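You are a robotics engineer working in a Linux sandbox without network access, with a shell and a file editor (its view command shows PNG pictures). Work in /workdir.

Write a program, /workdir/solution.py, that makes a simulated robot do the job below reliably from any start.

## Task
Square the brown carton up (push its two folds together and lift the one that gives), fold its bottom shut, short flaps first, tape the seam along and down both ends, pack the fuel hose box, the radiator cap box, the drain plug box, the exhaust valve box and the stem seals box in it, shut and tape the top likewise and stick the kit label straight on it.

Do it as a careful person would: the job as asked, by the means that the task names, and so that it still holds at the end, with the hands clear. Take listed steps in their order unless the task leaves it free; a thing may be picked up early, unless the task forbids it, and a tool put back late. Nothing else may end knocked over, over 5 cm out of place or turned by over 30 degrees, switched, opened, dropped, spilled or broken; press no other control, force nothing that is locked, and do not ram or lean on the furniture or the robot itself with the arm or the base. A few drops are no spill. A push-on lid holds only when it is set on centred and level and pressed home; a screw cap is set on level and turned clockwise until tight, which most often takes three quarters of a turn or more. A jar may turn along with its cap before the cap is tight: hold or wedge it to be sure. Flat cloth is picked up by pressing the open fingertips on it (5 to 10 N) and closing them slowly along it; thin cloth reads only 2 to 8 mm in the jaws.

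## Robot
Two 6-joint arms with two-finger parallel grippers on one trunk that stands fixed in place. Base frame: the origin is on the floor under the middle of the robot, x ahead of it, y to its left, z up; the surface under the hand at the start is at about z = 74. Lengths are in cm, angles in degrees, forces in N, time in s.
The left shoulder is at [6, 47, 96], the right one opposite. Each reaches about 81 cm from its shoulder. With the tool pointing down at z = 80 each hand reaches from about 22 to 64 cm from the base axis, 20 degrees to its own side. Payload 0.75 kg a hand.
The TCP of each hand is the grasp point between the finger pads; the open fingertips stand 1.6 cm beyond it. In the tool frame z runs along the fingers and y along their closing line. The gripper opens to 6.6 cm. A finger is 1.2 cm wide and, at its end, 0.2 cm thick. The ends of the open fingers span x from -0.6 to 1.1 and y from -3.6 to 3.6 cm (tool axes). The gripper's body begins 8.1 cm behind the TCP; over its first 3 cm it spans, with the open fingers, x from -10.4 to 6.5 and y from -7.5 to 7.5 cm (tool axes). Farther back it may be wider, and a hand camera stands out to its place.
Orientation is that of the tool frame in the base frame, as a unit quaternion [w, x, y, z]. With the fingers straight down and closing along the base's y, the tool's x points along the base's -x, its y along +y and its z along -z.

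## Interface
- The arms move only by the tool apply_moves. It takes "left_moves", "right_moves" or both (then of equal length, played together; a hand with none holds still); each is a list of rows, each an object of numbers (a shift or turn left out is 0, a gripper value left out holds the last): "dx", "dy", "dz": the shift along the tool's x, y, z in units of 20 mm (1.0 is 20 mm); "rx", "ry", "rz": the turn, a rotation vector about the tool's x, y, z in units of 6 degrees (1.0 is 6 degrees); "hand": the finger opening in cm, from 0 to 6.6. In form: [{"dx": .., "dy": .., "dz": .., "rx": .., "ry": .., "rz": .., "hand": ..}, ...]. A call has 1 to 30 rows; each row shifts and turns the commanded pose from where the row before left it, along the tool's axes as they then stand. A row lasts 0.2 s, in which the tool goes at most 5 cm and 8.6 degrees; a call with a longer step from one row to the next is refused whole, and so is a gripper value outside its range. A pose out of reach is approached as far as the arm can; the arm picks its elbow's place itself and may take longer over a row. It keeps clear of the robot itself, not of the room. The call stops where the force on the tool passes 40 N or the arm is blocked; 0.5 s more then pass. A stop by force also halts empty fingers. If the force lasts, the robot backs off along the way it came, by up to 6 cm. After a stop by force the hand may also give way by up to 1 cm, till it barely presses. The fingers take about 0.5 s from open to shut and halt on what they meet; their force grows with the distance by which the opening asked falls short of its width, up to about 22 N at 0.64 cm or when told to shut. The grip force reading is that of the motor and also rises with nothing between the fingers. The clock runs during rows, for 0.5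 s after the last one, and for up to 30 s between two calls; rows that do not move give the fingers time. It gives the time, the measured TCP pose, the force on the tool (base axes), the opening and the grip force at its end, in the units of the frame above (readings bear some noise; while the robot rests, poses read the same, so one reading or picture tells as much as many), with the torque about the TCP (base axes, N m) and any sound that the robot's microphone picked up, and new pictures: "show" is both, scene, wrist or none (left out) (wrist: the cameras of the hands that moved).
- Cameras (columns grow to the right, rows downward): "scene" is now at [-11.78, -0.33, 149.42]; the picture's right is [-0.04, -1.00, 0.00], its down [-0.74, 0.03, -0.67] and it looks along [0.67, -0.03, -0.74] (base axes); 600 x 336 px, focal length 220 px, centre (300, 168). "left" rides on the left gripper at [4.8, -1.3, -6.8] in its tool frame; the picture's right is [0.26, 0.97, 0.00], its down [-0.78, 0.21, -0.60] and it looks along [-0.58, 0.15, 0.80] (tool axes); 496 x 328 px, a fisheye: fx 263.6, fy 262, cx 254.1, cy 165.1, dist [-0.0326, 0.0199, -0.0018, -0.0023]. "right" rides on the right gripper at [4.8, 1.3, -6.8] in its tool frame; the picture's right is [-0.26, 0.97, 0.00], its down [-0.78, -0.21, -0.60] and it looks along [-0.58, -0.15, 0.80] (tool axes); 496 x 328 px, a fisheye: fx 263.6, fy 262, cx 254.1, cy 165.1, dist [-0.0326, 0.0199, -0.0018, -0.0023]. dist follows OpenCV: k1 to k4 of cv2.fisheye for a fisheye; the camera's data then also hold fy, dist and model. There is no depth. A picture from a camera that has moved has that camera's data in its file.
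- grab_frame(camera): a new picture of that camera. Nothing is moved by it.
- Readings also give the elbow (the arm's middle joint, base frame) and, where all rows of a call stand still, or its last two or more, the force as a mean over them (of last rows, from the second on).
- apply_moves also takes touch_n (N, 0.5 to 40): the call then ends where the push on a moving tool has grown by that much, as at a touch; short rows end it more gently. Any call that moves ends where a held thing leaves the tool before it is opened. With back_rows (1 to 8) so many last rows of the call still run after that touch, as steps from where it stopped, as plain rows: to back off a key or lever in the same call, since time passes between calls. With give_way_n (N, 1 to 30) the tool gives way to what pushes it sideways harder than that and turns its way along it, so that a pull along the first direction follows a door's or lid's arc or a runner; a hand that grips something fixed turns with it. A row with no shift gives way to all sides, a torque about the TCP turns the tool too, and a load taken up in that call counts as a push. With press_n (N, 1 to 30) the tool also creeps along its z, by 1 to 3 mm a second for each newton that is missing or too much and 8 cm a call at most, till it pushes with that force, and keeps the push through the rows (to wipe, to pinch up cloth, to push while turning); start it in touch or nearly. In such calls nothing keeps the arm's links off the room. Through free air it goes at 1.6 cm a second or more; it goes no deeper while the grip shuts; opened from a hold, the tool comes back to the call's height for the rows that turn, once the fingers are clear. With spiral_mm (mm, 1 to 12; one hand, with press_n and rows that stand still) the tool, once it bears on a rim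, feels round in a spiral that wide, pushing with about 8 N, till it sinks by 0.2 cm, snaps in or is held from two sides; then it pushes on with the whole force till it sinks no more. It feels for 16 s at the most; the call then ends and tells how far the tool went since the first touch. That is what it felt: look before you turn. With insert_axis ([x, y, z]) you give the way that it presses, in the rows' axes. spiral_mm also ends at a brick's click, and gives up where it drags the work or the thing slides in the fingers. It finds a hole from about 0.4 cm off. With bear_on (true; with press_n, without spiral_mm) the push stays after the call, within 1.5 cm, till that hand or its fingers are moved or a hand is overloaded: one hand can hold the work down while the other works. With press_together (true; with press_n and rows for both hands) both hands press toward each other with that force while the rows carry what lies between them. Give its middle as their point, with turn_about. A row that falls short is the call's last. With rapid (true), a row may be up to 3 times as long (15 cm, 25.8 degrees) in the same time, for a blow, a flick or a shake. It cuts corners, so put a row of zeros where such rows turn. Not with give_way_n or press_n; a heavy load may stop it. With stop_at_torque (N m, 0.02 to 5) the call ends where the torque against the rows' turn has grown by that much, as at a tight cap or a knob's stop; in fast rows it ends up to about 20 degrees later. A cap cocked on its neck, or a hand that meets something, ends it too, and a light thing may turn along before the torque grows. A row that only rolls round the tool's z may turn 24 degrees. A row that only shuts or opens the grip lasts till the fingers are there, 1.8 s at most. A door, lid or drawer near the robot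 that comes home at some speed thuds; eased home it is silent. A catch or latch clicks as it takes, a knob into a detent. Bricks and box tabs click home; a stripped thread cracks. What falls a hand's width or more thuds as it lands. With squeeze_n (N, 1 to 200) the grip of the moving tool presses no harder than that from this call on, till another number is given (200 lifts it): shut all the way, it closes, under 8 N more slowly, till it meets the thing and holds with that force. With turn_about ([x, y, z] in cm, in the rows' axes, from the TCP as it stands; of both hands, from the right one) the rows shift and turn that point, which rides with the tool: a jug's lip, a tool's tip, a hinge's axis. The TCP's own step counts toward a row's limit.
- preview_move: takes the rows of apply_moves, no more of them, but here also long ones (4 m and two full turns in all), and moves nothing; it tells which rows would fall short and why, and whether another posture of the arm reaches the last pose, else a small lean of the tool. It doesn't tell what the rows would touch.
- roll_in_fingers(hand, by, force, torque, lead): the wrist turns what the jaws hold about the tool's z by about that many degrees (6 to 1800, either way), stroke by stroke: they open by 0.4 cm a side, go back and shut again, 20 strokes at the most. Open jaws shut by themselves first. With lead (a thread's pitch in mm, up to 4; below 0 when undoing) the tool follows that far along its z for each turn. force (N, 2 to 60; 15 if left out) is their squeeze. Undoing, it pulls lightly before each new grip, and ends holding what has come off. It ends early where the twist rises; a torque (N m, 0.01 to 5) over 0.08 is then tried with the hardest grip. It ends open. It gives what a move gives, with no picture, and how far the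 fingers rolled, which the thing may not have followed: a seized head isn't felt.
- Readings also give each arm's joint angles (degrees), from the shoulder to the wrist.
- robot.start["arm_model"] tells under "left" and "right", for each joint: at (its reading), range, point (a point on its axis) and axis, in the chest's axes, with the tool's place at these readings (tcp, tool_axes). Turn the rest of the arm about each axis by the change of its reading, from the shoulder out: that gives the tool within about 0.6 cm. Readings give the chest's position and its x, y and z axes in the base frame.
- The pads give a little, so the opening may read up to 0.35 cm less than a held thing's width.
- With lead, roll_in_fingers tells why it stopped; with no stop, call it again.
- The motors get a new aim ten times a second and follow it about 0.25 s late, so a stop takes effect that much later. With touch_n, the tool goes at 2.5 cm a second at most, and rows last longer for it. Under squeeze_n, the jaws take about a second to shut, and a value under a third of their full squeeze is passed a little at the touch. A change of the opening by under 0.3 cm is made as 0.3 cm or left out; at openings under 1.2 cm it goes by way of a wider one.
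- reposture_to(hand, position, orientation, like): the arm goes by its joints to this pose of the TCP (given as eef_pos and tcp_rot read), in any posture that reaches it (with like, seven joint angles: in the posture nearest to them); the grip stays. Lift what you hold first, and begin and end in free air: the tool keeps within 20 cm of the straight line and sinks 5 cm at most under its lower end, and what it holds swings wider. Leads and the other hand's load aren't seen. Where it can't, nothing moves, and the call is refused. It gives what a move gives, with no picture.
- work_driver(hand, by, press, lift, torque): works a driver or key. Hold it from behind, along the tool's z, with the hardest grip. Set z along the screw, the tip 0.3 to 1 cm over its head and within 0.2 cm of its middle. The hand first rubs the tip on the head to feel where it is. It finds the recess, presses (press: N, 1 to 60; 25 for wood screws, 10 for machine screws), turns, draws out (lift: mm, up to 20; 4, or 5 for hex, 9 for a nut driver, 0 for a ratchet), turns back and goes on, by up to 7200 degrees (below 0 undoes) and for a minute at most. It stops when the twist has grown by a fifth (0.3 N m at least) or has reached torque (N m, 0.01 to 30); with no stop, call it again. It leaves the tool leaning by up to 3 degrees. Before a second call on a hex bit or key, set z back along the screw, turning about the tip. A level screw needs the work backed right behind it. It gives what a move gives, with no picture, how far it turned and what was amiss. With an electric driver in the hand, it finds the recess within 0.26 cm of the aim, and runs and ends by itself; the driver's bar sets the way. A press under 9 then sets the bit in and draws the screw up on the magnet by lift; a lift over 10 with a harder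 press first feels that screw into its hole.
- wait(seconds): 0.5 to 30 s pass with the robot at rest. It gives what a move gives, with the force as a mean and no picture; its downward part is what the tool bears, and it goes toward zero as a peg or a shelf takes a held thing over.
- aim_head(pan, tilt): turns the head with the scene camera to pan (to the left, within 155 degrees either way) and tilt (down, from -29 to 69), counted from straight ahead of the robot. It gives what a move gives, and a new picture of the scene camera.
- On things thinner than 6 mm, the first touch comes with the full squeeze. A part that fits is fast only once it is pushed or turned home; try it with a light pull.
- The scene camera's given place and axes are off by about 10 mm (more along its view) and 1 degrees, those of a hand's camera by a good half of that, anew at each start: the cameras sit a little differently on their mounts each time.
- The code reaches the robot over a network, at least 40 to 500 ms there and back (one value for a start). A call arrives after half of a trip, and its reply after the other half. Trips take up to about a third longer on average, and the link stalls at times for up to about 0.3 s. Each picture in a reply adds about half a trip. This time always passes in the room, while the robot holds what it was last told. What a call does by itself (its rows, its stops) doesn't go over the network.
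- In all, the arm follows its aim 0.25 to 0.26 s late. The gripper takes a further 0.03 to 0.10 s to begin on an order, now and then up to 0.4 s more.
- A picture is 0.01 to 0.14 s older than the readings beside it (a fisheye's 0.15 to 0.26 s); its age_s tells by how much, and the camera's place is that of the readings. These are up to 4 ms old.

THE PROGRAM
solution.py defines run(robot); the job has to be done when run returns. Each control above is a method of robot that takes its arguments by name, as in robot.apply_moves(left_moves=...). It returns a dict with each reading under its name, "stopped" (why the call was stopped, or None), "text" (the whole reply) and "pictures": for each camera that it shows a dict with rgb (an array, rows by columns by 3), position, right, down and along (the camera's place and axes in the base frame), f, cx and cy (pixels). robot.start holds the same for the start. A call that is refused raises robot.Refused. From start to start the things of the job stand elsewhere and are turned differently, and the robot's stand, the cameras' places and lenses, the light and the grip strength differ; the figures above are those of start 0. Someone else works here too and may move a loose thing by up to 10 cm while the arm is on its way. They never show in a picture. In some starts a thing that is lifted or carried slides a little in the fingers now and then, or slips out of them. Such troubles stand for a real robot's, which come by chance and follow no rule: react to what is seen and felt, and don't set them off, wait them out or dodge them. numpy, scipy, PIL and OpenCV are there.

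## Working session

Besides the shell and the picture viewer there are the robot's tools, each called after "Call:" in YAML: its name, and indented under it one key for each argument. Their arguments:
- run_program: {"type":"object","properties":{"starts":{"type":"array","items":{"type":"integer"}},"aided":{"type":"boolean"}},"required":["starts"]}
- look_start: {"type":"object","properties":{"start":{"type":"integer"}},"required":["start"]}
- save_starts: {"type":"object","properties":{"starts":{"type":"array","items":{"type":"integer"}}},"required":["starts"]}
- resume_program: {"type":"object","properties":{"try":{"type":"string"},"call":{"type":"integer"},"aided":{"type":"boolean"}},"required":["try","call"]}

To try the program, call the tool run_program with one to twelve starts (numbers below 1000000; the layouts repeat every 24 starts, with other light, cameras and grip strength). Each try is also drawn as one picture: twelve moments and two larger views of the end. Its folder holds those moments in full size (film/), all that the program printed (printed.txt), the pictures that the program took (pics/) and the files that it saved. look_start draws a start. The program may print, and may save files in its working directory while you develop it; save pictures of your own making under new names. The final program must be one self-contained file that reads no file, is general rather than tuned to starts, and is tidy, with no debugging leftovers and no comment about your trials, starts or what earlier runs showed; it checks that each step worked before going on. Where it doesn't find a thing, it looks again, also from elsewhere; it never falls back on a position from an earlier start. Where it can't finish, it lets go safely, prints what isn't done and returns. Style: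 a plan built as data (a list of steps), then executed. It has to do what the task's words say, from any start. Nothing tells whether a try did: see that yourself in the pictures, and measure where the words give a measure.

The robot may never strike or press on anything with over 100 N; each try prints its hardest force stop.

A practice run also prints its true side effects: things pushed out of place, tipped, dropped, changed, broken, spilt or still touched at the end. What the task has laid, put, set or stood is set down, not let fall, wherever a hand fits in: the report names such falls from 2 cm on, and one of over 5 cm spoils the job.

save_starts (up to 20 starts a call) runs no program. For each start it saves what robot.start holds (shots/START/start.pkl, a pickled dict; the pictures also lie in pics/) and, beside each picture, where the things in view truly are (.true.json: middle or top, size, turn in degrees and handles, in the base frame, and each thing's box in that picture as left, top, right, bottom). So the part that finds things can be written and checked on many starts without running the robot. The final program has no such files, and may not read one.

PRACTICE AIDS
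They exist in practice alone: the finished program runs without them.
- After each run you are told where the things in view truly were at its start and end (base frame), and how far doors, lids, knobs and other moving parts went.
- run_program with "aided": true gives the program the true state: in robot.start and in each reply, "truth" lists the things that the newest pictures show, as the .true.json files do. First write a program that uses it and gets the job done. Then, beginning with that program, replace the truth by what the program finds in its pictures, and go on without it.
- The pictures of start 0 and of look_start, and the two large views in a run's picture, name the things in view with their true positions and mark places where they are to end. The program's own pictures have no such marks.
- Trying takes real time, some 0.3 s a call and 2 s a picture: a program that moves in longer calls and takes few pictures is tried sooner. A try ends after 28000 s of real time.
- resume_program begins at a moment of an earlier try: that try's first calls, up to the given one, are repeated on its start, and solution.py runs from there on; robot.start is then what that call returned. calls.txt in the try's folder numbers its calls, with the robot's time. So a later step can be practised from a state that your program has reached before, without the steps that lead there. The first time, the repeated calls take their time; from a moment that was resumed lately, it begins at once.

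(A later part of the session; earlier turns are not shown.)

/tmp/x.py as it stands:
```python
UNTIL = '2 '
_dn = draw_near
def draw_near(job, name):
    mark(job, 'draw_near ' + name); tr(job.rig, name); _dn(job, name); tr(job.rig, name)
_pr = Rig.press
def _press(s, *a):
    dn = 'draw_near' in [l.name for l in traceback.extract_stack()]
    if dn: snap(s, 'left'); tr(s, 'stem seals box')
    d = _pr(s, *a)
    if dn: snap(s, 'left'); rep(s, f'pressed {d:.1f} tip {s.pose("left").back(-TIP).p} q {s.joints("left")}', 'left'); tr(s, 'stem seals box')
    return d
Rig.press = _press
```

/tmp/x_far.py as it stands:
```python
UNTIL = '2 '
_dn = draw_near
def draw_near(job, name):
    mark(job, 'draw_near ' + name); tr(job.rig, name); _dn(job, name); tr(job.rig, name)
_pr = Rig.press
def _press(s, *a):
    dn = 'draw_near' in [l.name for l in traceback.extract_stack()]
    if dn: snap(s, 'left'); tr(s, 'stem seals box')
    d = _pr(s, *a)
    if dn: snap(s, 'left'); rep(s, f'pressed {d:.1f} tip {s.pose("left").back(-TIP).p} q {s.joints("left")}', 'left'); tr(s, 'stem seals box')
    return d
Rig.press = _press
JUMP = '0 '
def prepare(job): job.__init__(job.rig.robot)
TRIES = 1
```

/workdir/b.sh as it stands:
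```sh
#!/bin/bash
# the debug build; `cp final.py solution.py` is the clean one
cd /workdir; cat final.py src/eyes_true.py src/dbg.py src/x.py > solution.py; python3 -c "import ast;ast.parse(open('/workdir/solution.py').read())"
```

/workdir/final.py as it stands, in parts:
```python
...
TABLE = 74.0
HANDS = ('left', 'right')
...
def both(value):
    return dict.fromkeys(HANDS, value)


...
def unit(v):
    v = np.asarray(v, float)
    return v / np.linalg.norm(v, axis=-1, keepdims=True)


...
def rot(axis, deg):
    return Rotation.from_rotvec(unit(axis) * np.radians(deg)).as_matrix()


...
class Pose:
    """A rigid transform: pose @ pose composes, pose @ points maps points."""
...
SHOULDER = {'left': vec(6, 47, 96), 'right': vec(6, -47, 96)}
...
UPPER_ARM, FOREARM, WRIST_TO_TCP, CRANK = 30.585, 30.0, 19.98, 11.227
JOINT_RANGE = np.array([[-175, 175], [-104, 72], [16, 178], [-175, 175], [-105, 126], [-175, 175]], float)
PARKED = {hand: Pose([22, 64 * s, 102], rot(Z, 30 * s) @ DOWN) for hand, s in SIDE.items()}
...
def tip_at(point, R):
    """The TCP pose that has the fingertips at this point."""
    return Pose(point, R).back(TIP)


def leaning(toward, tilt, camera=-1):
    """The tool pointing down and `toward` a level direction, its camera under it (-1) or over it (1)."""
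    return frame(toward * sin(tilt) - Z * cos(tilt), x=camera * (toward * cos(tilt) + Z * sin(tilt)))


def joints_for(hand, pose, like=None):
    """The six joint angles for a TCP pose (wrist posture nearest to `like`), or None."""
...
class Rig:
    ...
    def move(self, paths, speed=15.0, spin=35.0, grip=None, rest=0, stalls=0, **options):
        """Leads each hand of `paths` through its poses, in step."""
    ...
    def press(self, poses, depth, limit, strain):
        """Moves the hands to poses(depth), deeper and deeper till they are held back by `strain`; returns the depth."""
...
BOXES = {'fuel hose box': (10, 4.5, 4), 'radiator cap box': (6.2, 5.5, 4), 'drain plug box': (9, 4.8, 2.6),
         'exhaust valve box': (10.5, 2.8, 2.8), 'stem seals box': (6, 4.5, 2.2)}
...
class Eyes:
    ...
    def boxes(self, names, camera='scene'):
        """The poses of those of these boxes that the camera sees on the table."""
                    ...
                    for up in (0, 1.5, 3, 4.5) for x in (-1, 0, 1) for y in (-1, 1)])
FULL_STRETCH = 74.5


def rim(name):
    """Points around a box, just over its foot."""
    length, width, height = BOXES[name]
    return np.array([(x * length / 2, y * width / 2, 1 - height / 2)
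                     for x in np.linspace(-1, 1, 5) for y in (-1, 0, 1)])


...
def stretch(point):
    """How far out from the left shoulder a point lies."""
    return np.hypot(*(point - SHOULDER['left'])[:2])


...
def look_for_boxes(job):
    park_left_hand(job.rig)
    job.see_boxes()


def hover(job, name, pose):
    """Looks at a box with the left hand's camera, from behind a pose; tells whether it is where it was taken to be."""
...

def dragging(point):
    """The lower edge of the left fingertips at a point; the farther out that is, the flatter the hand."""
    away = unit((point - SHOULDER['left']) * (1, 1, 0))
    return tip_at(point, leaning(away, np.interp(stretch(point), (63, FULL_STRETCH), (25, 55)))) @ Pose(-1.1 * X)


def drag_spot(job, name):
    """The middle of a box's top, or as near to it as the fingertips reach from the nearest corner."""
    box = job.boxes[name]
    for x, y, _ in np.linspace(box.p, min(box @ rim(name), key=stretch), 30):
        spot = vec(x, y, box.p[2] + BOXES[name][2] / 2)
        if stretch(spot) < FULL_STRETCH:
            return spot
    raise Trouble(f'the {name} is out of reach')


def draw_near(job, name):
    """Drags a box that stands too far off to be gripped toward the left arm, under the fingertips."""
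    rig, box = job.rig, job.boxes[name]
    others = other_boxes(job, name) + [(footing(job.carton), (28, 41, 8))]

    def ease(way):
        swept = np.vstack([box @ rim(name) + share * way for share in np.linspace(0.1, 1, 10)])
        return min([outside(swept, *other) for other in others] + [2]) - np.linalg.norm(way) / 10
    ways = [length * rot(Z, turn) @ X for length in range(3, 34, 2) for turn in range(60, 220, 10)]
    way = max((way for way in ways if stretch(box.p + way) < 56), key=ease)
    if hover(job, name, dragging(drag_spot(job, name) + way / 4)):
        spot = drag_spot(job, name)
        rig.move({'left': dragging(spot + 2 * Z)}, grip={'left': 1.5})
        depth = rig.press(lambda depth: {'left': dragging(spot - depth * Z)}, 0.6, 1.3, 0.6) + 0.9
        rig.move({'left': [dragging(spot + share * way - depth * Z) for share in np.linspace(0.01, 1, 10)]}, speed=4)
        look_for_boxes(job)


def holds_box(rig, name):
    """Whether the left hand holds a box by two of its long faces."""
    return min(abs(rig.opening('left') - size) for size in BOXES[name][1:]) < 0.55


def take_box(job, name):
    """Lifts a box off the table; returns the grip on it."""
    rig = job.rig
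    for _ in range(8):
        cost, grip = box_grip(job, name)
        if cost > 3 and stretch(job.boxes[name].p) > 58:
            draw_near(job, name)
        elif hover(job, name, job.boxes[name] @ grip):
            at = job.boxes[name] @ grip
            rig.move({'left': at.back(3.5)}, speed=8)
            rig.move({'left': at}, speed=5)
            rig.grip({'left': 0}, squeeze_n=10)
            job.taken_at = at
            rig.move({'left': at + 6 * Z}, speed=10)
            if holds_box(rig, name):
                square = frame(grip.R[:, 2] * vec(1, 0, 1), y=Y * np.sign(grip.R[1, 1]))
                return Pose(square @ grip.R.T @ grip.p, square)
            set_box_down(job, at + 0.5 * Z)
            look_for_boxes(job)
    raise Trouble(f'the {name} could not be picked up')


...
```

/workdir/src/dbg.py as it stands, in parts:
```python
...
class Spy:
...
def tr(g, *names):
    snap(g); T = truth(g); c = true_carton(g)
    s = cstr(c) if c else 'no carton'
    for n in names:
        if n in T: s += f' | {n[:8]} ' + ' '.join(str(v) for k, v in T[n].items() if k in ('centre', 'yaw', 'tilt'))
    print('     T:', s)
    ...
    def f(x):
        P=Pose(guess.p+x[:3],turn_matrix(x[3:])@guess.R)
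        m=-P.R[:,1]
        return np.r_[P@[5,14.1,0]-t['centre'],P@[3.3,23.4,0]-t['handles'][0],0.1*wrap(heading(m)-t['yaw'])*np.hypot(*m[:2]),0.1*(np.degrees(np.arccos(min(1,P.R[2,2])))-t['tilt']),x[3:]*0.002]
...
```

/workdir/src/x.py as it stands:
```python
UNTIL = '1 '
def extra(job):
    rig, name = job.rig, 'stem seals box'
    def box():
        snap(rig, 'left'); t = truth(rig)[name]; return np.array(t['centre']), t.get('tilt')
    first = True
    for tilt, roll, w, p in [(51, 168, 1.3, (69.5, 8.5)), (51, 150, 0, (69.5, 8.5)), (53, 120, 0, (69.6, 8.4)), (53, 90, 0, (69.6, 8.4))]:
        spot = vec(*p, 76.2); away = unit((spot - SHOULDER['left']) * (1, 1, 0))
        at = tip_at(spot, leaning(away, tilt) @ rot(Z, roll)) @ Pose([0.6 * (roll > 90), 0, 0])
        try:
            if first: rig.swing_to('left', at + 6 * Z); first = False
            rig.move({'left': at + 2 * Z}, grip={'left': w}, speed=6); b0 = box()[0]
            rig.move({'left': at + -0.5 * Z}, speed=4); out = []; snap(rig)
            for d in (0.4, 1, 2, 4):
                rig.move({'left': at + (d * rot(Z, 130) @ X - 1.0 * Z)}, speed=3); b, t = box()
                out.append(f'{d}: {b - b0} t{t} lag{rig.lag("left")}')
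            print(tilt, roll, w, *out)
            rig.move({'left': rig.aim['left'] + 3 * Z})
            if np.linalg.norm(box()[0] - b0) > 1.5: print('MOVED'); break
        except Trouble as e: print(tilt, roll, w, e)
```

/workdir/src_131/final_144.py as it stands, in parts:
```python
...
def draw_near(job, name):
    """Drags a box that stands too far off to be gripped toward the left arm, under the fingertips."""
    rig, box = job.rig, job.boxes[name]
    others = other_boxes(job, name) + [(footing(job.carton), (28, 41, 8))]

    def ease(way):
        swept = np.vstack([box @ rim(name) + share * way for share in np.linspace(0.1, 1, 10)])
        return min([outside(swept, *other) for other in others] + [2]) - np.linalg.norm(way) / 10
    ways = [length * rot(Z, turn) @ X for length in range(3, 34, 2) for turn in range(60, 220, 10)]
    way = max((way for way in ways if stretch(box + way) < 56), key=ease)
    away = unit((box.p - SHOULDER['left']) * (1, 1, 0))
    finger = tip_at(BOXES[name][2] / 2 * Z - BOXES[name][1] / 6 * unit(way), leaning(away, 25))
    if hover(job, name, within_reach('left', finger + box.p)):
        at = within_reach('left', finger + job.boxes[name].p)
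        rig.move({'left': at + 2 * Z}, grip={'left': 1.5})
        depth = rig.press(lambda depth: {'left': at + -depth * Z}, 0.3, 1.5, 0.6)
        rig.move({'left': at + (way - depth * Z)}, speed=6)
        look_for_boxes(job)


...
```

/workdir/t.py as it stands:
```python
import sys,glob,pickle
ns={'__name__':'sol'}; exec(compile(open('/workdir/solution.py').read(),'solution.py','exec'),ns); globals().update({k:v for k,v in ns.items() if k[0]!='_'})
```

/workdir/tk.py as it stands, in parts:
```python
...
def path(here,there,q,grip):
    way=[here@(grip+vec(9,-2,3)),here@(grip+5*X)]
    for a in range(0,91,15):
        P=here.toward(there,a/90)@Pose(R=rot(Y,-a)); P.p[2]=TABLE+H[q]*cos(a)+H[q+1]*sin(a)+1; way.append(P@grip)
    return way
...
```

Call:
resume_program:
  try: "149_start6008"
  call: 127
  aided: true

```text
start 6008: the program ran to its end; ended at 369 s after 58 calls; force stops 0; side effects: none; picture: runs/151_start6008/film.png
truly, at the start (base frame, cm): brown carton middle [47.9, 1.1, 74.2], turned -89.0 degrees; fuel hose box middle [54.7, 47.5, 76.0], turned -164.0 degrees; brown carton inside top [43.4, 1.0, 82.8], turned -89.0 degrees; radiator cap box middle [38.3, 34.1, 76.0], turned 63.0 degrees; drain plug box middle [39.3, 20.2, 75.3], turned -126.0 degrees; exhaust valve box middle [64.4, 30.7, 75.4], turned 114.0 degrees; stem seals box middle [68.0, 14.7, 75.1], turned -94.0 degrees; kit label middle [59.8, -43.7, 81.5], turned -95.0 degrees; brown carton back bottom flap middle [38.8, -16.1, 75.2], turned to 0.0 degrees (shut 90.0, open 0.0); brown carton back wall middle [48.2, -15.9, 75.2], turned to 178.0 degrees (shut 90.0, open 0.0); brown carton front bottom flap middle [38.5, 0.9, 74.2], turned to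 0.0 degrees (shut 90.0, open 0.0); brown carton back top flap middle [57.6, -15.7, 75.2], turned to 0.0 degrees (shut 90.0, open 0.0); brown carton left bottom flap middle [38.8, 4.5, 74.9], turned to 0.0 degrees (shut 90.0, open 0.0); brown carton left wall middle [47.8, 4.6, 74.9], turned to 2.0 degrees (shut 90.0, open 0.0); brown carton front top flap middle [57.3, 1.3, 74.2], turned to 0.0 degrees (shut 90.0, open 0.0); brown carton left top flap middle [56.8, 4.8, 74.9], turned to 0.0 degrees (shut 90.0, open 0.0)
truly, at the end (base frame, cm): fuel hose box middle [54.7, 47.5, 76.0], turned -164.0 degrees; brown carton inside top [43.4, 1.0, 82.8], turned -89.0 degrees; radiator cap box middle [39.8, 58.0, 76.0], turned 90.0 degrees; drain plug box middle [51.6, 60.5, 75.3], turned 0.0 degrees; exhaust valve box middle [36.0, 44.7, 75.4], turned 90.0 degrees; stem seals box middle [68.2, 9.6, 75.1], turned -90.0 degrees; kit label middle [59.8, -43.7, 81.5], turned -95.0 degrees; brown carton left top flap middle [56.8, 4.8, 74.8], turned to 0.3 degrees (shut 90.0, open 0.0); brown carton front top flap middle [57.2, 1.3, 74.2], turned to -0.0 degrees (shut 90.0, open 0.0); brown carton left wall middle [47.8, 4.6, 74.9], turned to 2.0 degrees (shut 90.0, open 0.0); leaflet middle [88.8, -3.2, 87.3], turned -103.0 degrees; brown carton left bottom flap middle [38.8, 4.4, 74.9], turned to 0.0 degrees (shut 90.0, open 0.0); brown carton back top flap middle [57.6, -15.7, 75.2], turned to 0.0 degrees (shut 90.0, open 0.0); brown carton front bottom flap middle [38.5, 0.9, 74.2], turned to 0.0 degrees (shut 90.0, open 0.0); brown carton right top flap middle [57.2, -19.2, 74.5], turned to -0.0 degrees (shut 90.0, open 0.0); brown carton back wall middle [48.2, -15.9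, 75.2], turned to 178.0 degrees (shut 90.0, open 0.0)
truly, parts that move: brown carton back bottom flap turns from 90 (shut) to 0 (open) degrees: 0 at the start, 0 to 0 on the way, 0 at the end; brown carton back wall turns from 90 (shut) to 0 (open) degrees: 178 at the start, 178 to 178 on the way, 178 at the end; brown carton front bottom flap turns from 90 (shut) to 0 (open) degrees: 0 at the start, 0 to 0 on the way, 0 at the end; brown carton back top flap turns from 90 (shut) to 0 (open) degrees: 0 at the start, 0 to 0 on the way, 0 at the end; brown carton left bottom flap turns from 90 (shut) to 0 (open) degrees: 0 at the start, 0 to 0 on the way, 0 at the end; brown carton left wall turns from 90 (shut) to 0 (open) degrees: 2 at the start, 2 to 2 on the way, 2 at the end; brown carton front top flap turns from 90 (shut) to 0 (open) degrees: 0 at the start, 0 to 0 on the way, -0 at the end; brown carton left top flap turns from 90 (shut) to 0 (open) degrees: 0 at the start, 0 to 0.3 on the way, 0.3 at the end
```

```bash
cd /workdir && cut -c1-260 runs/151_start6008/printed.txt | sed 's/  */ /g' | head -14
```

```text
resumed 0.08000000000001606 (121, 1) ../149_start6008/state3.pkl
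51 168 1.3 0.4: [ 0. -0.1 0. ] t0 lag[ 0.1 -0.4 0.8] 1: [ 0. -0.1 0. ] t0 lag[ 0.3 -0.2 1.3] 2: [ 0. -0.1 0. ] t0 lag[-0. -0. 0.2] 4: [ 0. -0.1 0. ] t0 lag[ 0. -0.1 0.1]
51 150 0 0.4: [0. 0. 0.] t0 lag[ 0.1 -0.4 1. ] 1: [0. 0. 0.] t0 lag[ 0.2 -0.1 0.6] 2: [0. 0. 0.] t0 lag[-0. -0. 0.1] 4: [0. 0. 0.] t0 lag[ 0.1 -0. 0.1]
53 120 0 0.4: [-0.1 0.1 0. ] t0 lag[ 0.2 -0.4 1.1] 1: [-0.5 0.5 0. ] t0 lag[ 0.2 -0.3 1.1] 2: [-0.5 0.4 0. ] t0 lag[ 0. -0. 0.1] 4: [-0.5 0.4 0. ] t0 lag[0.1 0. 0.2]
53 90 0 0.4: [0.1 0. 0. ] t0 lag[ 0.3 -0.4 1.3] 1: [-0.4 0.4 0. ] t0 lag[ 0.2 -0.4 1.3] 2: [-0.9 1.2 0. ] t0 lag[ 0.3 -0.4 1.3] 4: [-2.1 2.8 0. ] t0 lag[ 0.4 -0.3 1.3]
MOVED
DONE
END call 179 
```

```bash
cd /workdir && python3 - <<'EOF'
F='final.py'
s = open(F).read()
a = s.index('def dragging(point):'); b = s.index('def drag_spot(')
s = s[:a] + '''def dragging(point):
    """The shut left fingertips at a point, one over the other; the farther out that is, the flatter the hand."""
    away, tilt = unit((point - SHOULDER['left']) * (1, 1, 0)), np.interp(stretch(point), (66, FULL_STRETCH), (25, 53))
    return tip_at(point, leaning(away, tilt) @ rot(Z, 90))


''' + s[b:]
s = s.replace("""grip={'left': 1.5})
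        depth = rig.press(lambda depth: {'left': dragging(spot - depth * Z)}, 0.6, 1.3, 0.6) + 0.9
        rig.move({'left': [dragging(spot + share * way - depth * Z) for share in np.linspace(0.01, 1, 10)]}, speed=4)""",
"""grip={'left': 0}, rest=2)
        depth = rig.press(lambda depth: {'left': dragging(spot - depth * Z)}, 0.5, 1.3, 0.6) + 0.5
        rig.move({'left': [dragging(spot + share * way - depth * Z) for share in np.linspace(0.02, 1, 10)]}, speed=4)""")
open(F, 'w').write(s)
EOF
grep -v "^JUMP\|^def prepare" /tmp/x_far.py > src/x.py; ./b.sh
```

```text
(no output)
```

Call:
resume_program:
  try: "149_start6008"
  call: 127
  aided: true

```text
start 6008: the program ran to its end; ended at 478 s after 72 calls; force stops 0; side effects: none; picture: runs/152_start6008/film.png
truly, at the start (base frame, cm): brown carton middle [47.9, 1.1, 74.2], turned -89.0 degrees; fuel hose box middle [54.7, 47.5, 76.0], turned -164.0 degrees; brown carton inside top [43.4, 1.0, 82.8], turned -89.0 degrees; radiator cap box middle [38.3, 34.1, 76.0], turned 63.0 degrees; drain plug box middle [39.3, 20.2, 75.3], turned -126.0 degrees; exhaust valve box middle [64.4, 30.7, 75.4], turned 114.0 degrees; stem seals box middle [68.0, 14.7, 75.1], turned -94.0 degrees; kit label middle [59.8, -43.7, 81.5], turned -95.0 degrees; brown carton back bottom flap middle [38.8, -16.1, 75.2], turned to 0.0 degrees (shut 90.0, open 0.0); brown carton back wall middle [48.2, -15.9, 75.2], turned to 178.0 degrees (shut 90.0, open 0.0); brown carton front bottom flap middle [38.5, 0.9, 74.2], turned to 0.0 degrees (shut 90.0, open 0.0); brown carton back top flap middle [57.6, -15.7, 75.2], turned to 0.0 degrees (shut 90.0, open 0.0); brown carton left bottom flap middle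 [38.8, 4.5, 74.9], turned to 0.0 degrees (shut 90.0, open 0.0); brown carton left wall middle [47.8, 4.6, 74.9], turned to 2.0 degrees (shut 90.0, open 0.0); brown carton front top flap middle [57.3, 1.3, 74.2], turned to 0.0 degrees (shut 90.0, open 0.0); brown carton left top flap middle [56.8, 4.8, 74.9], turned to 0.0 degrees (shut 90.0, open 0.0)
truly, at the end (base frame, cm): brown carton middle [47.9, 1.1, 74.2], turned -89.0 degrees; fuel hose box middle [54.7, 47.5, 76.0], turned -164.0 degrees; brown carton inside top [43.4, 1.0, 82.8], turned -89.0 degrees; radiator cap box middle [39.8, 58.0, 76.0], turned 90.0 degrees; drain plug box middle [51.6, 60.5, 75.3], turned 0.0 degrees; exhaust valve box middle [36.0, 44.7, 75.4], turned 90.0 degrees; stem seals box middle [67.3, 17.5, 77.0], turned -66.0 degrees; kit label middle [59.8, -43.7, 81.5], turned -95.0 degrees; red tape gun middle [42.8, -48.3, 76.9], turned 92.0 degrees; brown carton back bottom flap middle [38.8, -16.1, 75.2], turned to 0.0 degrees (shut 90.0, open 0.0); brown carton back wall middle [48.2, -15.9, 75.2], turned to 178.0 degrees (shut 90.0, open 0.0); brown carton left bottom flap middle [38.8, 4.5, 74.9], turned to 0.0 degrees (shut 90.0, open 0.0); brown carton back top flap middle [57.6, -15.7, 75.2], turned to 0.0 degrees (shut 90.0, open 0.0); label feeder middle [62.4, -43.9, 77.7], turned -95.0 degrees
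truly, parts that move: brown carton back bottom flap turns from 90 (shut) to 0 (open) degrees: 0 at the start, 0 to 0 on the way, 0 at the end; brown carton back wall turns from 90 (shut) to 0 (open) degrees: 178 at the start, 178 to 178 on the way, 178 at the end; brown carton front bottom flap turns from 90 (shut) to 0 (open) degrees: 0 at the start, 0 to 0 on the way, 0 at the end; brown carton back top flap turns from 90 (shut) to 0 (open) degrees: 0 at the start, 0 to 0 on the way, 0 at the end; brown carton left bottom flap turns from 90 (shut) to 0 (open) degrees: 0 at the start, 0 to 0 on the way, 0 at the end; brown carton left wall turns from 90 (shut) to 0 (open) degrees: 2 at the start, 2 to 2 on the way, 2 at the end; brown carton front top flap turns from 90 (shut) to 0 (open) degrees: 0 at the start, 0 to 0 on the way, 0 at the end; brown carton left top flap turns from 90 (shut) to 0 (open) degrees: 0 at the start, 0 to 0 on the way, 0 at the end
```

```bash
cd /workdir && sed -n '/draw_near/,$p' runs/152_start6008/printed.txt | grep -v "EYE boxes" | sed 's/T: p .*T\[\] |/T:/; s/  */ /g' | cut -c1-150 | head -24
```

```text
@121 t303 draw_near stem seals box
 T: stem sea [70.9, 6.4, 75.1] -92.0 0
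 EYE box stem seal [-0.1 -1. -0. 0.5] 
 T: stem sea [70.9, 6.4, 75.1] -92.0 0
pressed 0.5 tip [69.3 7.5 76.5] q [ 32. 67.7 46.7 -0.2 12.3 -90.1] l e [ 0.1 -0.2 0.8] F [-8 5 5] w0.1 
 T: stem sea [71.1, 6.2, 75.1] -92.0 0
 T: stem sea [67.3, 17.5, 77.0] -66.0 90
@136 t336 draw_near stem seals box
 T: stem sea [67.3, 17.5, 77.0] -66.0 90
 EYE box stem seal None 
 T: stem sea [67.3, 17.5, 77.0] -66.0 90
@142 t351 draw_near stem seals box
 T: stem sea [67.3, 17.5, 77.0] -66.0 90
 EYE box stem seal None 
 T: stem sea [67.3, 17.5, 77.0] -66.0 90
@148 t367 draw_near stem seals box
 T: stem sea [67.3, 17.5, 77.0] -66.0 90
 EYE box stem seal None 
 T: stem sea [67.3, 17.5, 77.0] -66.0 90
@154 t383 draw_near stem seals box
 T: stem sea [67.3, 17.5, 77.0] -66.0 90
 EYE box stem seal None 
 T: stem sea [67.3, 17.5, 77.0] -66.0 90
@160 t398 draw_near stem seals box
```

```bash
cd /workdir && python3 - <<'EOF'
F='final.py'
s = open(F).read(); old = open('src_131/final_144.py').read()
draw = old[old.index('def draw_near('):old.index('def holds_box(')].replace('stretch(box + way)', 'stretch(box.p + way)')
a = s.index('def dragging(point):'); b = s.index('def holds_box(')
s = s[:a] + '''def inch_in(job, name):
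    """Drags a box a little way in from the very end of the left arm's reach, by its nearest corner if need be."""
    rig, away = job.rig, unit((job.boxes[name].p - SHOULDER['left']) * (1, 1, 0))

    def finger(tilt):
        box = job.boxes[name]
        to_corner = np.linspace(box.p, min(box @ rim(name), key=stretch), 30)
        x, y, _ = min(to_corner, key=lambda point: max(stretch(point), FULL_STRETCH))
        return tip_at([x, y, TABLE + BOXES[name][2]], leaning(away, tilt) @ rot(Z, 90))
    short_of_it = finger(38) + -5 * away
    if hover(job, name, short_of_it):
        at = finger(53)
        rig.move({'left': at + 2 * Z}, grip={'left': 0}, rest=2)
        pull = [at + (up * Z - back * away) for back, up in ((0, -0.5), (0.4, -1), (3, -1), (3, 2))]
        rig.move({'left': pull + [short_of_it + 4 * Z]}, speed=3)
        look_for_boxes(job)


''' + draw + s[b:]
s = s.replace("""        if cost > 3 and stretch(job.boxes[name].p) > 58:
""", """        if stretch(job.boxes[name].p) > 71:
            inch_in(job, name)
        elif cost > 3 and stretch(job.boxes[name].p) > 58:
""")
open(F, 'w').write(s)
EOF
cat > src/x.py <<'EOF'
UNTIL = '2 '; TRIES = 2
def _wrap(f):
    def g(job, name): f(job, name); print(f.__name__, end=''); tr(job.rig, name)
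    return g
draw_near, inch_in = _wrap(draw_near), _wrap(inch_in)
EOF
./b.sh
```

```text
(no output)
```

Call:
resume_program:
  try: "149_start6008"
  call: 127
  aided: true

```text
start 6008: the program ran to its end; ended at 468 s after 60 calls; force stops 0; side effects: none; picture: runs/153_start6008/film.png
truly, at the start (base frame, cm): brown carton middle [47.9, 1.1, 74.2], turned -89.0 degrees; fuel hose box middle [54.7, 47.5, 76.0], turned -164.0 degrees; brown carton inside top [43.4, 1.0, 82.8], turned -89.0 degrees; radiator cap box middle [38.3, 34.1, 76.0], turned 63.0 degrees; drain plug box middle [39.3, 20.2, 75.3], turned -126.0 degrees; exhaust valve box middle [64.4, 30.7, 75.4], turned 114.0 degrees; stem seals box middle [68.0, 14.7, 75.1], turned -94.0 degrees; kit label middle [59.8, -43.7, 81.5], turned -95.0 degrees; brown carton back bottom flap middle [38.8, -16.1, 75.2], turned to 0.0 degrees (shut 90.0, open 0.0); brown carton back wall middle [48.2, -15.9, 75.2], turned to 178.0 degrees (shut 90.0, open 0.0); brown carton front bottom flap middle [38.5, 0.9, 74.2], turned to 0.0 degrees (shut 90.0, open 0.0); brown carton back top flap middle [57.6, -15.7, 75.2], turned to 0.0 degrees (shut 90.0, open 0.0); brown carton left bottom flap middle [38.8, 4.5, 74.9], turned to 0.0 degrees (shut 90.0, open 0.0); brown carton left wall middle [47.8, 4.6, 74.9], turned to 2.0 degrees (shut 90.0, open 0.0); brown carton front top flap middle [57.3, 1.3, 74.2], turned to 0.0 degrees (shut 90.0, open 0.0); brown carton left top flap middle [56.8, 4.8, 74.9], turned to 0.0 degrees (shut 90.0, open 0.0)
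truly, at the end (base frame, cm): brown carton middle [47.9, 1.1, 74.2], turned -89.0 degrees; fuel hose box middle [54.7, 47.5, 76.0], turned -164.0 degrees; brown carton inside top [43.4, 1.0, 82.8], turned -89.0 degrees; radiator cap box middle [39.8, 58.0, 76.0], turned 90.0 degrees; drain plug box middle [51.6, 60.5, 75.3], turned 0.0 degrees; exhaust valve box middle [36.0, 44.7, 75.4], turned 90.0 degrees; stem seals box middle [60.1, 38.8, 75.1], turned -90.0 degrees; kit label middle [59.8, -43.7, 81.5], turned -95.0 degrees; red tape gun middle [42.8, -48.3, 76.9], turned 92.0 degrees; brown carton back bottom flap middle [38.8, -16.1, 75.2], turned to 0.0 degrees (shut 90.0, open 0.0); brown carton back wall middle [48.2, -15.9, 75.2], turned to 178.0 degrees (shut 90.0, open 0.0); brown carton left bottom flap middle [38.8, 4.5, 74.9], turned to 0.0 degrees (shut 90.0, open 0.0); brown carton back top flap middle [57.6, -15.7, 75.2], turned to 0.0 degrees (shut 90.0, open 0.0); label feeder middle [62.4, -43.9, 77.7], turned -95.0 degrees; brown carton left wall middle [47.8, 4.6, 74.9], turned to 2.0 degrees (shut 90.0, open 0.0); brown carton front bottom flap middle [38.5, 0.9, 74.2], turned to 0.0 degrees (shut 90.0, open 0.0)
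truly, parts that move: brown carton back bottom flap turns from 90 (shut) to 0 (open) degrees: 0 at the start, 0 to 0 on the way, 0 at the end; brown carton back wall turns from 90 (shut) to 0 (open) degrees: 178 at the start, 178 to 178 on the way, 178 at the end; brown carton front bottom flap turns from 90 (shut) to 0 (open) degrees: 0 at the start, 0 to 0 on the way, 0 at the end; brown carton back top flap turns from 90 (shut) to 0 (open) degrees: 0 at the start, 0 to 0 on the way, 0 at the end; brown carton left bottom flap turns from 90 (shut) to 0 (open) degrees: 0 at the start, 0 to 0 on the way, 0 at the end; brown carton left wall turns from 90 (shut) to 0 (open) degrees: 2 at the start, 2 to 2 on the way, 2 at the end; brown carton front top flap turns from 90 (shut) to 0 (open) degrees: 0 at the start, 0 to 0 on the way, 0 at the end; brown carton left top flap turns from 90 (shut) to 0 (open) degrees: 0 at the start, 0 to 0 on the way, 0 at the end
```

```bash
cd /workdir && grep -v "EYE boxes" runs/153_start6008/printed.txt | sed 's/T: p .*T\[\] |/T:/; s/  */ /g' | cut -c1-150 | head -16
```

```text
resumed 0.0 (121, 1) ../152_start6008/state3.pkl
 EYE box stem seal [-0.1 -1. -0. 0.5] 
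inch_in T: stem sea [68.6, 7.8, 75.1] -91.0 0
 EYE box stem seal [-0.1 -0.9 -0. -0.5] 
inch_in T: stem sea [66.7, 8.9, 75.1] -92.0 0
 EYE box stem seal [-0.1 -0.8 -0. -0.2] 
TROUBLE make_room:1248 take_box:1196 g:2312 inch_in:1161 the left hand cannot reach [63. 10. 79.]
 T: p [48. -7.4 74.7] yaw 91 tilt 90 sq 2 B[] T[] 
@151 t386 withdrawn
 EYE box stem seal [-0.1 -0.9 -0. -0.8] 
inch_in T: stem sea [65.0, 9.7, 75.1] -91.0 0
draw_near T: stem sea [60.0, 33.3, 75.1] -91.0 0
@181 t468 1 make_room
DONE
END call 181 
```

```bash
cd /workdir && python3 - <<'EOF'
F='final.py'
s = open(F).read()
s = s.replace("        at = finger(53)\n", "        at = finger(np.interp(stretch(job.boxes[name].p), (LONG_STRETCH, FULL_STRETCH), (43, 53)))\n")
s = s.replace("FULL_STRETCH = 74.5\n", "# How far out the left fingertips reach with the hand steep, and with it as flat as the table allows.\nLONG_STRETCH, FULL_STRETCH = 71, 74.5\n")
s = s.replace("stretch(job.boxes[name].p) > 71:", "stretch(job.boxes[name].p) > LONG_STRETCH:")
s = s.replace("JOINT_RANGE = np.array(", "# The usable range of each joint, the shoulder's sag included.\nJOINT_RANGE = np.array(")
open(F, 'w').write(s)
EOF
python3 - <<'EOF'
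import sys; sys.path.insert(0,'/workdir')
import final
from final import *
import types
class R(Rig):
    def __init__(s):
        s.load=both(0.); s.zero=both(np.zeros(6)); s.aim=dict(PARKED); s.sent=dict(PARKED); s.lead={h:np.zeros(6) for h in HANDS}
        s.robot=types.SimpleNamespace(apply_moves=lambda **k:{'text':'','stopped':None})
    def joints(s,h): return joints_for(h,s.aim[h])
    def opening(s,h): return 6.6
    def lag(s,h): return Z
for name in BOXES:
    out=''
    for r in np.arange(69.5,79,0.5):
        bad=0
        for head in (-45,-20,10):
            for yaw in (0,45,90,135):
                job=types.SimpleNamespace(rig=R(),boxes={name:Pose(SHOULDER['left']*(1,1,0)+r*rot(Z,head)@X+(TABLE+BOXES[name][2]/2)*Z,rot(Z,yaw))},see_boxes=lambda:0,eyes=types.SimpleNamespace(box=lambda n,g:g))
                try: inch_in(job,name)
                except Trouble as e: bad+=1
        if bad: out+=f' {r}:{bad}'
    print(name,out)
EOF
```

```text
fuel hose box  78.0:1 78.5:1
radiator cap box  78.5:1
drain plug box  78.0:1 78.5:2
exhaust valve box  77.0:1 77.5:2 78.0:2 78.5:3
stem seals box  77.5:1 78.0:3 78.5:6
```

```bash
cd /workdir && : > src/x.py && ./b.sh && ./dry.py 131 2>&1 | grep -v true_up | tail -5 | cut -c1-200; rm -f state3.pkl; cp final.py solution.py; awk 'length>120' solution.py | wc -l; python3 -m pyflakes solution.py 2>&1 | head -3; cp final.py src_131/final_154.py
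```

```text
dry ok _start2027 1031 39259.465 148
dry ok _start2030 1029 37599.402 148
dry ok _start2056 1102 40906.697 150
dry ok _start2063 1082 41133.56 148
0
python3.13: No module named pyflakes
```

Call:
run_program:
  starts: [6012,6013,6014,6015,6016,6017,6018,6019,6020,6021,6022,6023]

```text
start 6012: the program ran to its end; ended at 1254 s after 660 calls; force stops 1, the hardest at 40 N; side effects: none; picture: runs/154_start6012/film.png
truly, at the start (base frame, cm): brown carton middle [34.4, 8.9, 74.2], turned -81.0 degrees; fuel hose box middle [46.9, 27.6, 76.0], turned 152.0 degrees; brown carton inside top [30.0, 8.2, 82.8], turned -81.0 degrees; radiator cap box middle [44.8, 45.4, 76.0], turned -115.0 degrees; drain plug box middle [32.7, 30.0, 75.3], turned -56.0 degrees; exhaust valve box middle [63.5, 33.6, 75.4], turned 7.0 degrees; stem seals box middle [59.6, 40.6, 75.1], turned 93.0 degrees; kit label middle [56.4, -36.2, 81.5], turned -105.0 degrees; brown carton back bottom flap middle [27.9, -9.3, 75.2], turned to 0.0 degrees (shut 90.0, open 0.0); brown carton back wall middle [37.1, -7.9, 75.2], turned to 178.0 degrees (shut 90.0, open 0.0); brown carton front bottom flap middle [25.2, 7.4, 74.2], turned to 0.0 degrees (shut 90.0, open 0.0); brown carton left bottom flap middle [25.0, 11.0, 74.9], turned to 0.0 degrees (shut 90.0, open 0.0); brown carton left wall middle [33.9, 12.4, 74.9], turned to 2.0 degrees (shut 90.0, open 0.0); brown carton back top flap middle [46.4, -6.4, 75.2], turned to 0.0 degrees (shut 90.0, open 0.0); brown carton front top flap middle [43.7, 10.4, 74.2], turned to 0.0 degrees (shut 90.0, open 0.0); brown carton left top flap middle [42.8, 13.8, 74.9], turned to 0.0 degrees (shut 90.0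, open 0.0)
truly, at the end (base frame, cm): brown carton middle [40.9, -2.4, 79.2], turned -39.0 degrees; fuel hose box middle [33.8, -9.6, 76.3], turned -128.0 degrees; brown carton inside top [35.5, -9.2, 74.8], turned -39.0 degrees; radiator cap box middle [28.9, -5.6, 79.3], turned -128.0 degrees; drain plug box middle [29.3, -5.7, 76.0], turned 52.0 degrees; exhaust valve box middle [37.5, -12.1, 76.0], turned 52.0 degrees; stem seals box middle [34.3, -9.5, 79.4], turned -129.0 degrees; kit label middle [32.2, -12.4, 84.5], turned -127.0 degrees; brown carton back top flap middle [33.0, -12.8, 84.3], turned to 90.2 degrees (shut 90.0, open 0.0); brown carton right top flap middle [41.7, -14.3, 83.9], turned to 89.9 degrees (shut 90.0, open 0.0); red tape gun middle [40.9, -42.4, 76.9], turned 90.0 degrees; brown carton back wall middle [30.3, -16.2, 79.2], turned to 91.5 degrees (shut 90.0, open 0.0); brown carton right wall middle [45.1, -17.0, 79.2], turned to 88.5 degrees (shut 90.0, open 0.0); brown carton front top flap middle [38.2, -5.8, 84.3], turned to 90.2 degrees (shut 90.0, open 0.0); brown carton left top flap middle [29.6, -4.3, 83.9], turned to 89.9 degrees (shut 90.0, open 0.0); brown carton back bottom flap middle [33.0, -12.8, 74.2], turned to 90.0 degrees (shut 90.0, open 0.0)
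truly, parts that move: brown carton back bottom flap turns from 90 (shut) to 0 (open) degrees: 0 at the start, -6 to 90.3 on the way, 90 at the end; brown carton back wall turns from 90 (shut) to 0 (open) degrees: 178 at the start, 70 to 178 on the way, 91.5 at the end; brown carton front bottom flap turns from 90 (shut) to 0 (open) degrees: 0 at the start, -2.5 to 90.4 on the way, 90 at the end; brown carton left bottom flap turns from 90 (shut) to 0 (open) degrees: 0 at the start, -11.3 to 162.6 on the way, 89.7 at the end; brown carton left wall turns from 90 (shut) to 0 (open) degrees: 2 at the start, 2 to 110 on the way, 88.5 at the end; brown carton back top flap turns from 90 (shut) to 0 (open) degrees: 0 at the start, -60.2 to 90.3 on the way, 90.2 at the end; brown carton front top flap turns from 90 (shut) to 0 (open) degrees: 0 at the start, -54.3 to 90.3 on the way, 90.2 at the end; brown carton left top flap turns from 90 (shut) to 0 (open) degrees: 0 at the start, -64.3 to 96.2 on the way, 89.9 at the end
Trouble trying to square the carton up: a move was stopped: stopped in row 6 (right hand): the force on the tool passed its limit at 40 N (the readings are from after the stop); the commanded pose is now the measured one.
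Trouble trying to square the carton up: the flat carton does not open.
The job is done.

start 6013: the program ran to its end; ended at 1265 s after 575 calls; force stops 0; side effects: none; picture: runs/154_start6013/film.png
truly, at the start (base frame, cm): fuel hose box middle [46.8, 26.3, 76.0], turned 100.0 degrees; brown carton inside top [44.0, 0.8, 82.8], turned -107.0 degrees; radiator cap box middle [36.1, 25.5, 76.0], turned 144.0 degrees; drain plug box middle [27.8, 8.3, 75.3], turned -81.0 degrees; exhaust valve box middle [40.3, 43.5, 75.4], turned -132.0 degrees; stem seals box middle [56.1, 30.4, 75.1], turned -82.0 degrees; kit label middle [50.9, -39.8, 81.5], turned -87.0 degrees; brown carton back bottom flap middle [34.4, -14.0, 75.2], turned to 0.0 degrees (shut 90.0, open 0.0); brown carton back wall middle [43.4, -16.7, 75.2], turned to 178.0 degrees (shut 90.0, open 0.0); brown carton front bottom flap middle [39.3, 2.2, 74.2], turned to 0.0 degrees (shut 90.0, open 0.0); brown carton left bottom flap middle [40.7, 5.5, 74.9], turned to 0.0 degrees (shut 90.0, open 0.0); brown carton left wall middle [49.3, 2.9, 74.9], turned to 2.0 degrees (shut 90.0, open 0.0); brown carton back top flap middle [52.4, -19.4, 75.2], turned to 0.0 degrees (shut 90.0, open 0.0); brown carton front top flap middle [57.3, -3.1, 74.2], turned to 0.0 degrees (shut 90.0, open 0.0); brown carton left top flap middle [57.9, 0.3, 74.9], turned to 0.0 degrees (shut 90.0, open 0.0)
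truly, at the end (base frame, cm): brown carton middle [40.2, -2.4, 79.2], turned -41.0 degrees; fuel hose box middle [32.8, -9.3, 76.5], turned -131.0 degrees; brown carton inside top [34.5, -8.9, 74.8], turned -41.0 degrees; radiator cap box middle [27.8, -5.4, 79.3], turned -132.0 degrees; drain plug box middle [27.8, -5.3, 76.0], turned -132.0 degrees; exhaust valve box middle [35.9, -12.2, 76.0], turned -131.0 degrees; stem seals box middle [32.9, -9.7, 79.6], turned 49.0 degrees; kit label middle [31.5, -12.4, 84.5], turned -132.0 degrees; brown carton back top flap middle [31.9, -12.4, 84.3], turned to 90.0 degrees (shut 90.0, open 0.0); brown carton right top flap middle [40.5, -14.3, 83.3], turned to 97.7 degrees (shut 90.0, open 0.0); brown carton back wall middle [29.0, -15.6, 79.2], turned to 91.3 degrees (shut 90.0, open 0.0); brown carton right wall middle [43.7, -17.1, 79.2], turned to 88.7 degrees (shut 90.0, open 0.0); red tape gun middle [33.1, -52.4, 76.9], turned 76.0 degrees; brown carton front top flap middle [37.4, -5.6, 84.3], turned to 90.2 degrees (shut 90.0, open 0.0); brown carton left top flap middle [28.8, -3.7, 83.9], turned to 89.9 degrees (shut 90.0, open 0.0); brown carton right bottom flap middle [40.4, -14.3, 74.5], turned to 89.7 degrees (shut 90.0, open 0.0)
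truly, parts that move: brown carton back bottom flap turns from 90 (shut) to 0 (open) degrees: 0 at the start, -5.2 to 90.5 on the way, 90 at the end; brown carton back wall turns from 90 (shut) to 0 (open) degrees: 178 at the start, 65.5 to 178 on the way, 91.3 at the end; brown carton front bottom flap turns from 90 (shut) to 0 (open) degrees: 0 at the start, -3.9 to 90.6 on the way, 90 at the end; brown carton left bottom flap turns from 90 (shut) to 0 (open) degrees: 0 at the start, -11.3 to 164.2 on the way, 89.7 at the end; brown carton left wall turns from 90 (shut) to 0 (open) degrees: 2 at the start, 2 to 114.5 on the way, 88.7 at the end; brown carton back top flap turns from 90 (shut) to 0 (open) degrees: 0 at the start, -60.8 to 90.6 on the way, 90 at the end; brown carton front top flap turns from 90 (shut) to 0 (open) degrees: 0 at the start, -59.1 to 90.3 on the way, 90.2 at the end; brown carton left top flap turns from 90 (shut) to 0 (open) degrees: 0 at the start, -65.5 to 95.5 on the way, 89.9 at the end
The job is done.

start 6014: the program ran to its end; ended at 1202 s after 589 calls; force stops 0; side effects: none; picture: runs/154_start6014/film.png
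truly, at the start (base frame, cm): brown carton middle [43.5, 13.5, 74.2], turned -90.0 degrees; fuel hose box middle [38.9, 54.5, 76.0], turned 36.0 degrees; brown carton inside top [39.0, 13.5, 82.8], turned -90.0 degrees; radiator cap box middle [53.1, 38.1, 76.0], turned -91.0 degrees; drain plug box middle [64.7, 33.7, 75.3], turned 153.0 degrees; exhaust valve box middle [33.4, 32.0, 75.4], turned 139.0 degrees; stem seals box middle [28.2, 46.9, 75.1], turned -84.0 degrees; kit label middle [58.5, -35.5, 81.5], turned -90.0 degrees; brown carton back bottom flap middle [34.1, -3.5, 75.2], turned to 0.0 degrees (shut 90.0, open 0.0); brown carton front bottom flap middle [34.1, 13.5, 74.2], turned to 0.0 degrees (shut 90.0, open 0.0); brown carton left bottom flap middle [34.5, 17.0, 74.9], turned to 0.0 degrees (shut 90.0, open 0.0); brown carton back wall middle [43.5, -3.5, 75.2], turned to 178.0 degrees (shut 90.0, open 0.0); brown carton left wall middle [43.5, 17.0, 74.9], turned to 2.0 degrees (shut 90.0, open 0.0); brown carton back top flap middle [52.9, -3.5, 75.2], turned to 0.0 degrees (shut 90.0, open 0.0); brown carton front top flap middle [52.9, 13.5, 74.2], turned to 0.0 degrees (shut 90.0, open 0.0); brown carton left top flap middle [52.5, 17.0, 74.9], turned to 0.0 degrees (shut 90.0, open 0.0)
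truly, at the end (base frame, cm): brown carton middle [40.1, 3.0, 79.2], turned -33.0 degrees; fuel hose box middle [33.9, -4.8, 76.5], turned 58.0 degrees; brown carton inside top [35.4, -4.3, 74.8], turned -33.0 degrees; radiator cap box middle [28.6, -1.5, 79.3], turned 57.0 degrees; drain plug box middle [28.8, -1.5, 76.0], turned -123.0 degrees; exhaust valve box middle [37.6, -7.0, 76.0], turned 58.0 degrees; stem seals box middle [34.5, -5.2, 79.6], turned 57.0 degrees; kit label middle [32.8, -8.2, 84.5], turned -123.0 degrees; red tape gun middle [35.0, -35.1, 76.9], turned 90.0 degrees; brown carton back top flap middle [33.6, -8.3, 84.3], turned to 90.0 degrees (shut 90.0, open 0.0); brown carton back wall middle [31.2, -12.0, 79.2], turned to 92.1 degrees (shut 90.0, open 0.0); brown carton right top flap middle [42.2, -8.8, 83.5], turned to 96.1 degrees (shut 90.0, open 0.0); brown carton right wall middle [45.9, -11.0, 79.2], turned to 87.9 degrees (shut 90.0, open 0.0); brown carton back bottom flap middle [33.6, -8.3, 74.2], turned to 90.0 degrees (shut 90.0, open 0.0); brown carton front top flap middle [37.8, -0.6, 84.3], turned to 90.2 degrees (shut 90.0, open 0.0); brown carton left top flap middle [29.1, -0.1, 83.9], turned to 90.0 degrees (shut 90.0, open 0.0)
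truly, parts that move: brown carton back bottom flap turns from 90 (shut) to 0 (open) degrees: 0 at the start, -4.7 to 90.3 on the way, 90 at the end; brown carton front bottom flap turns from 90 (shut) to 0 (open) degrees: 0 at the start, -2.8 to 90.5 on the way, 90 at the end; brown carton left bottom flap turns from 90 (shut) to 0 (open) degrees: 0 at the start, -10.2 to 167.6 on the way, 89.7 at the end; brown carton back wall turns from 90 (shut) to 0 (open) degrees: 178 at the start, 62.2 to 178 on the way, 92.1 at the end; brown carton left wall turns from 90 (shut) to 0 (open) degrees: 2 at the start, 2 to 117.8 on the way, 87.9 at the end; brown carton back top flap turns from 90 (shut) to 0 (open) degrees: 0 at the start, -60.2 to 90.4 on the way, 90 at the end; brown carton front top flap turns from 90 (shut) to 0 (open) degrees: 0 at the start, -58.5 to 90.3 on the way, 90.2 at the end; brown carton left top flap turns from 90 (shut) to 0 (open) degrees: 0 at the start, -66.9 to 97.2 on the way, 90 at the end
Trouble trying to pack the exhaust valve box: the held thing slipped out.
The job is done.

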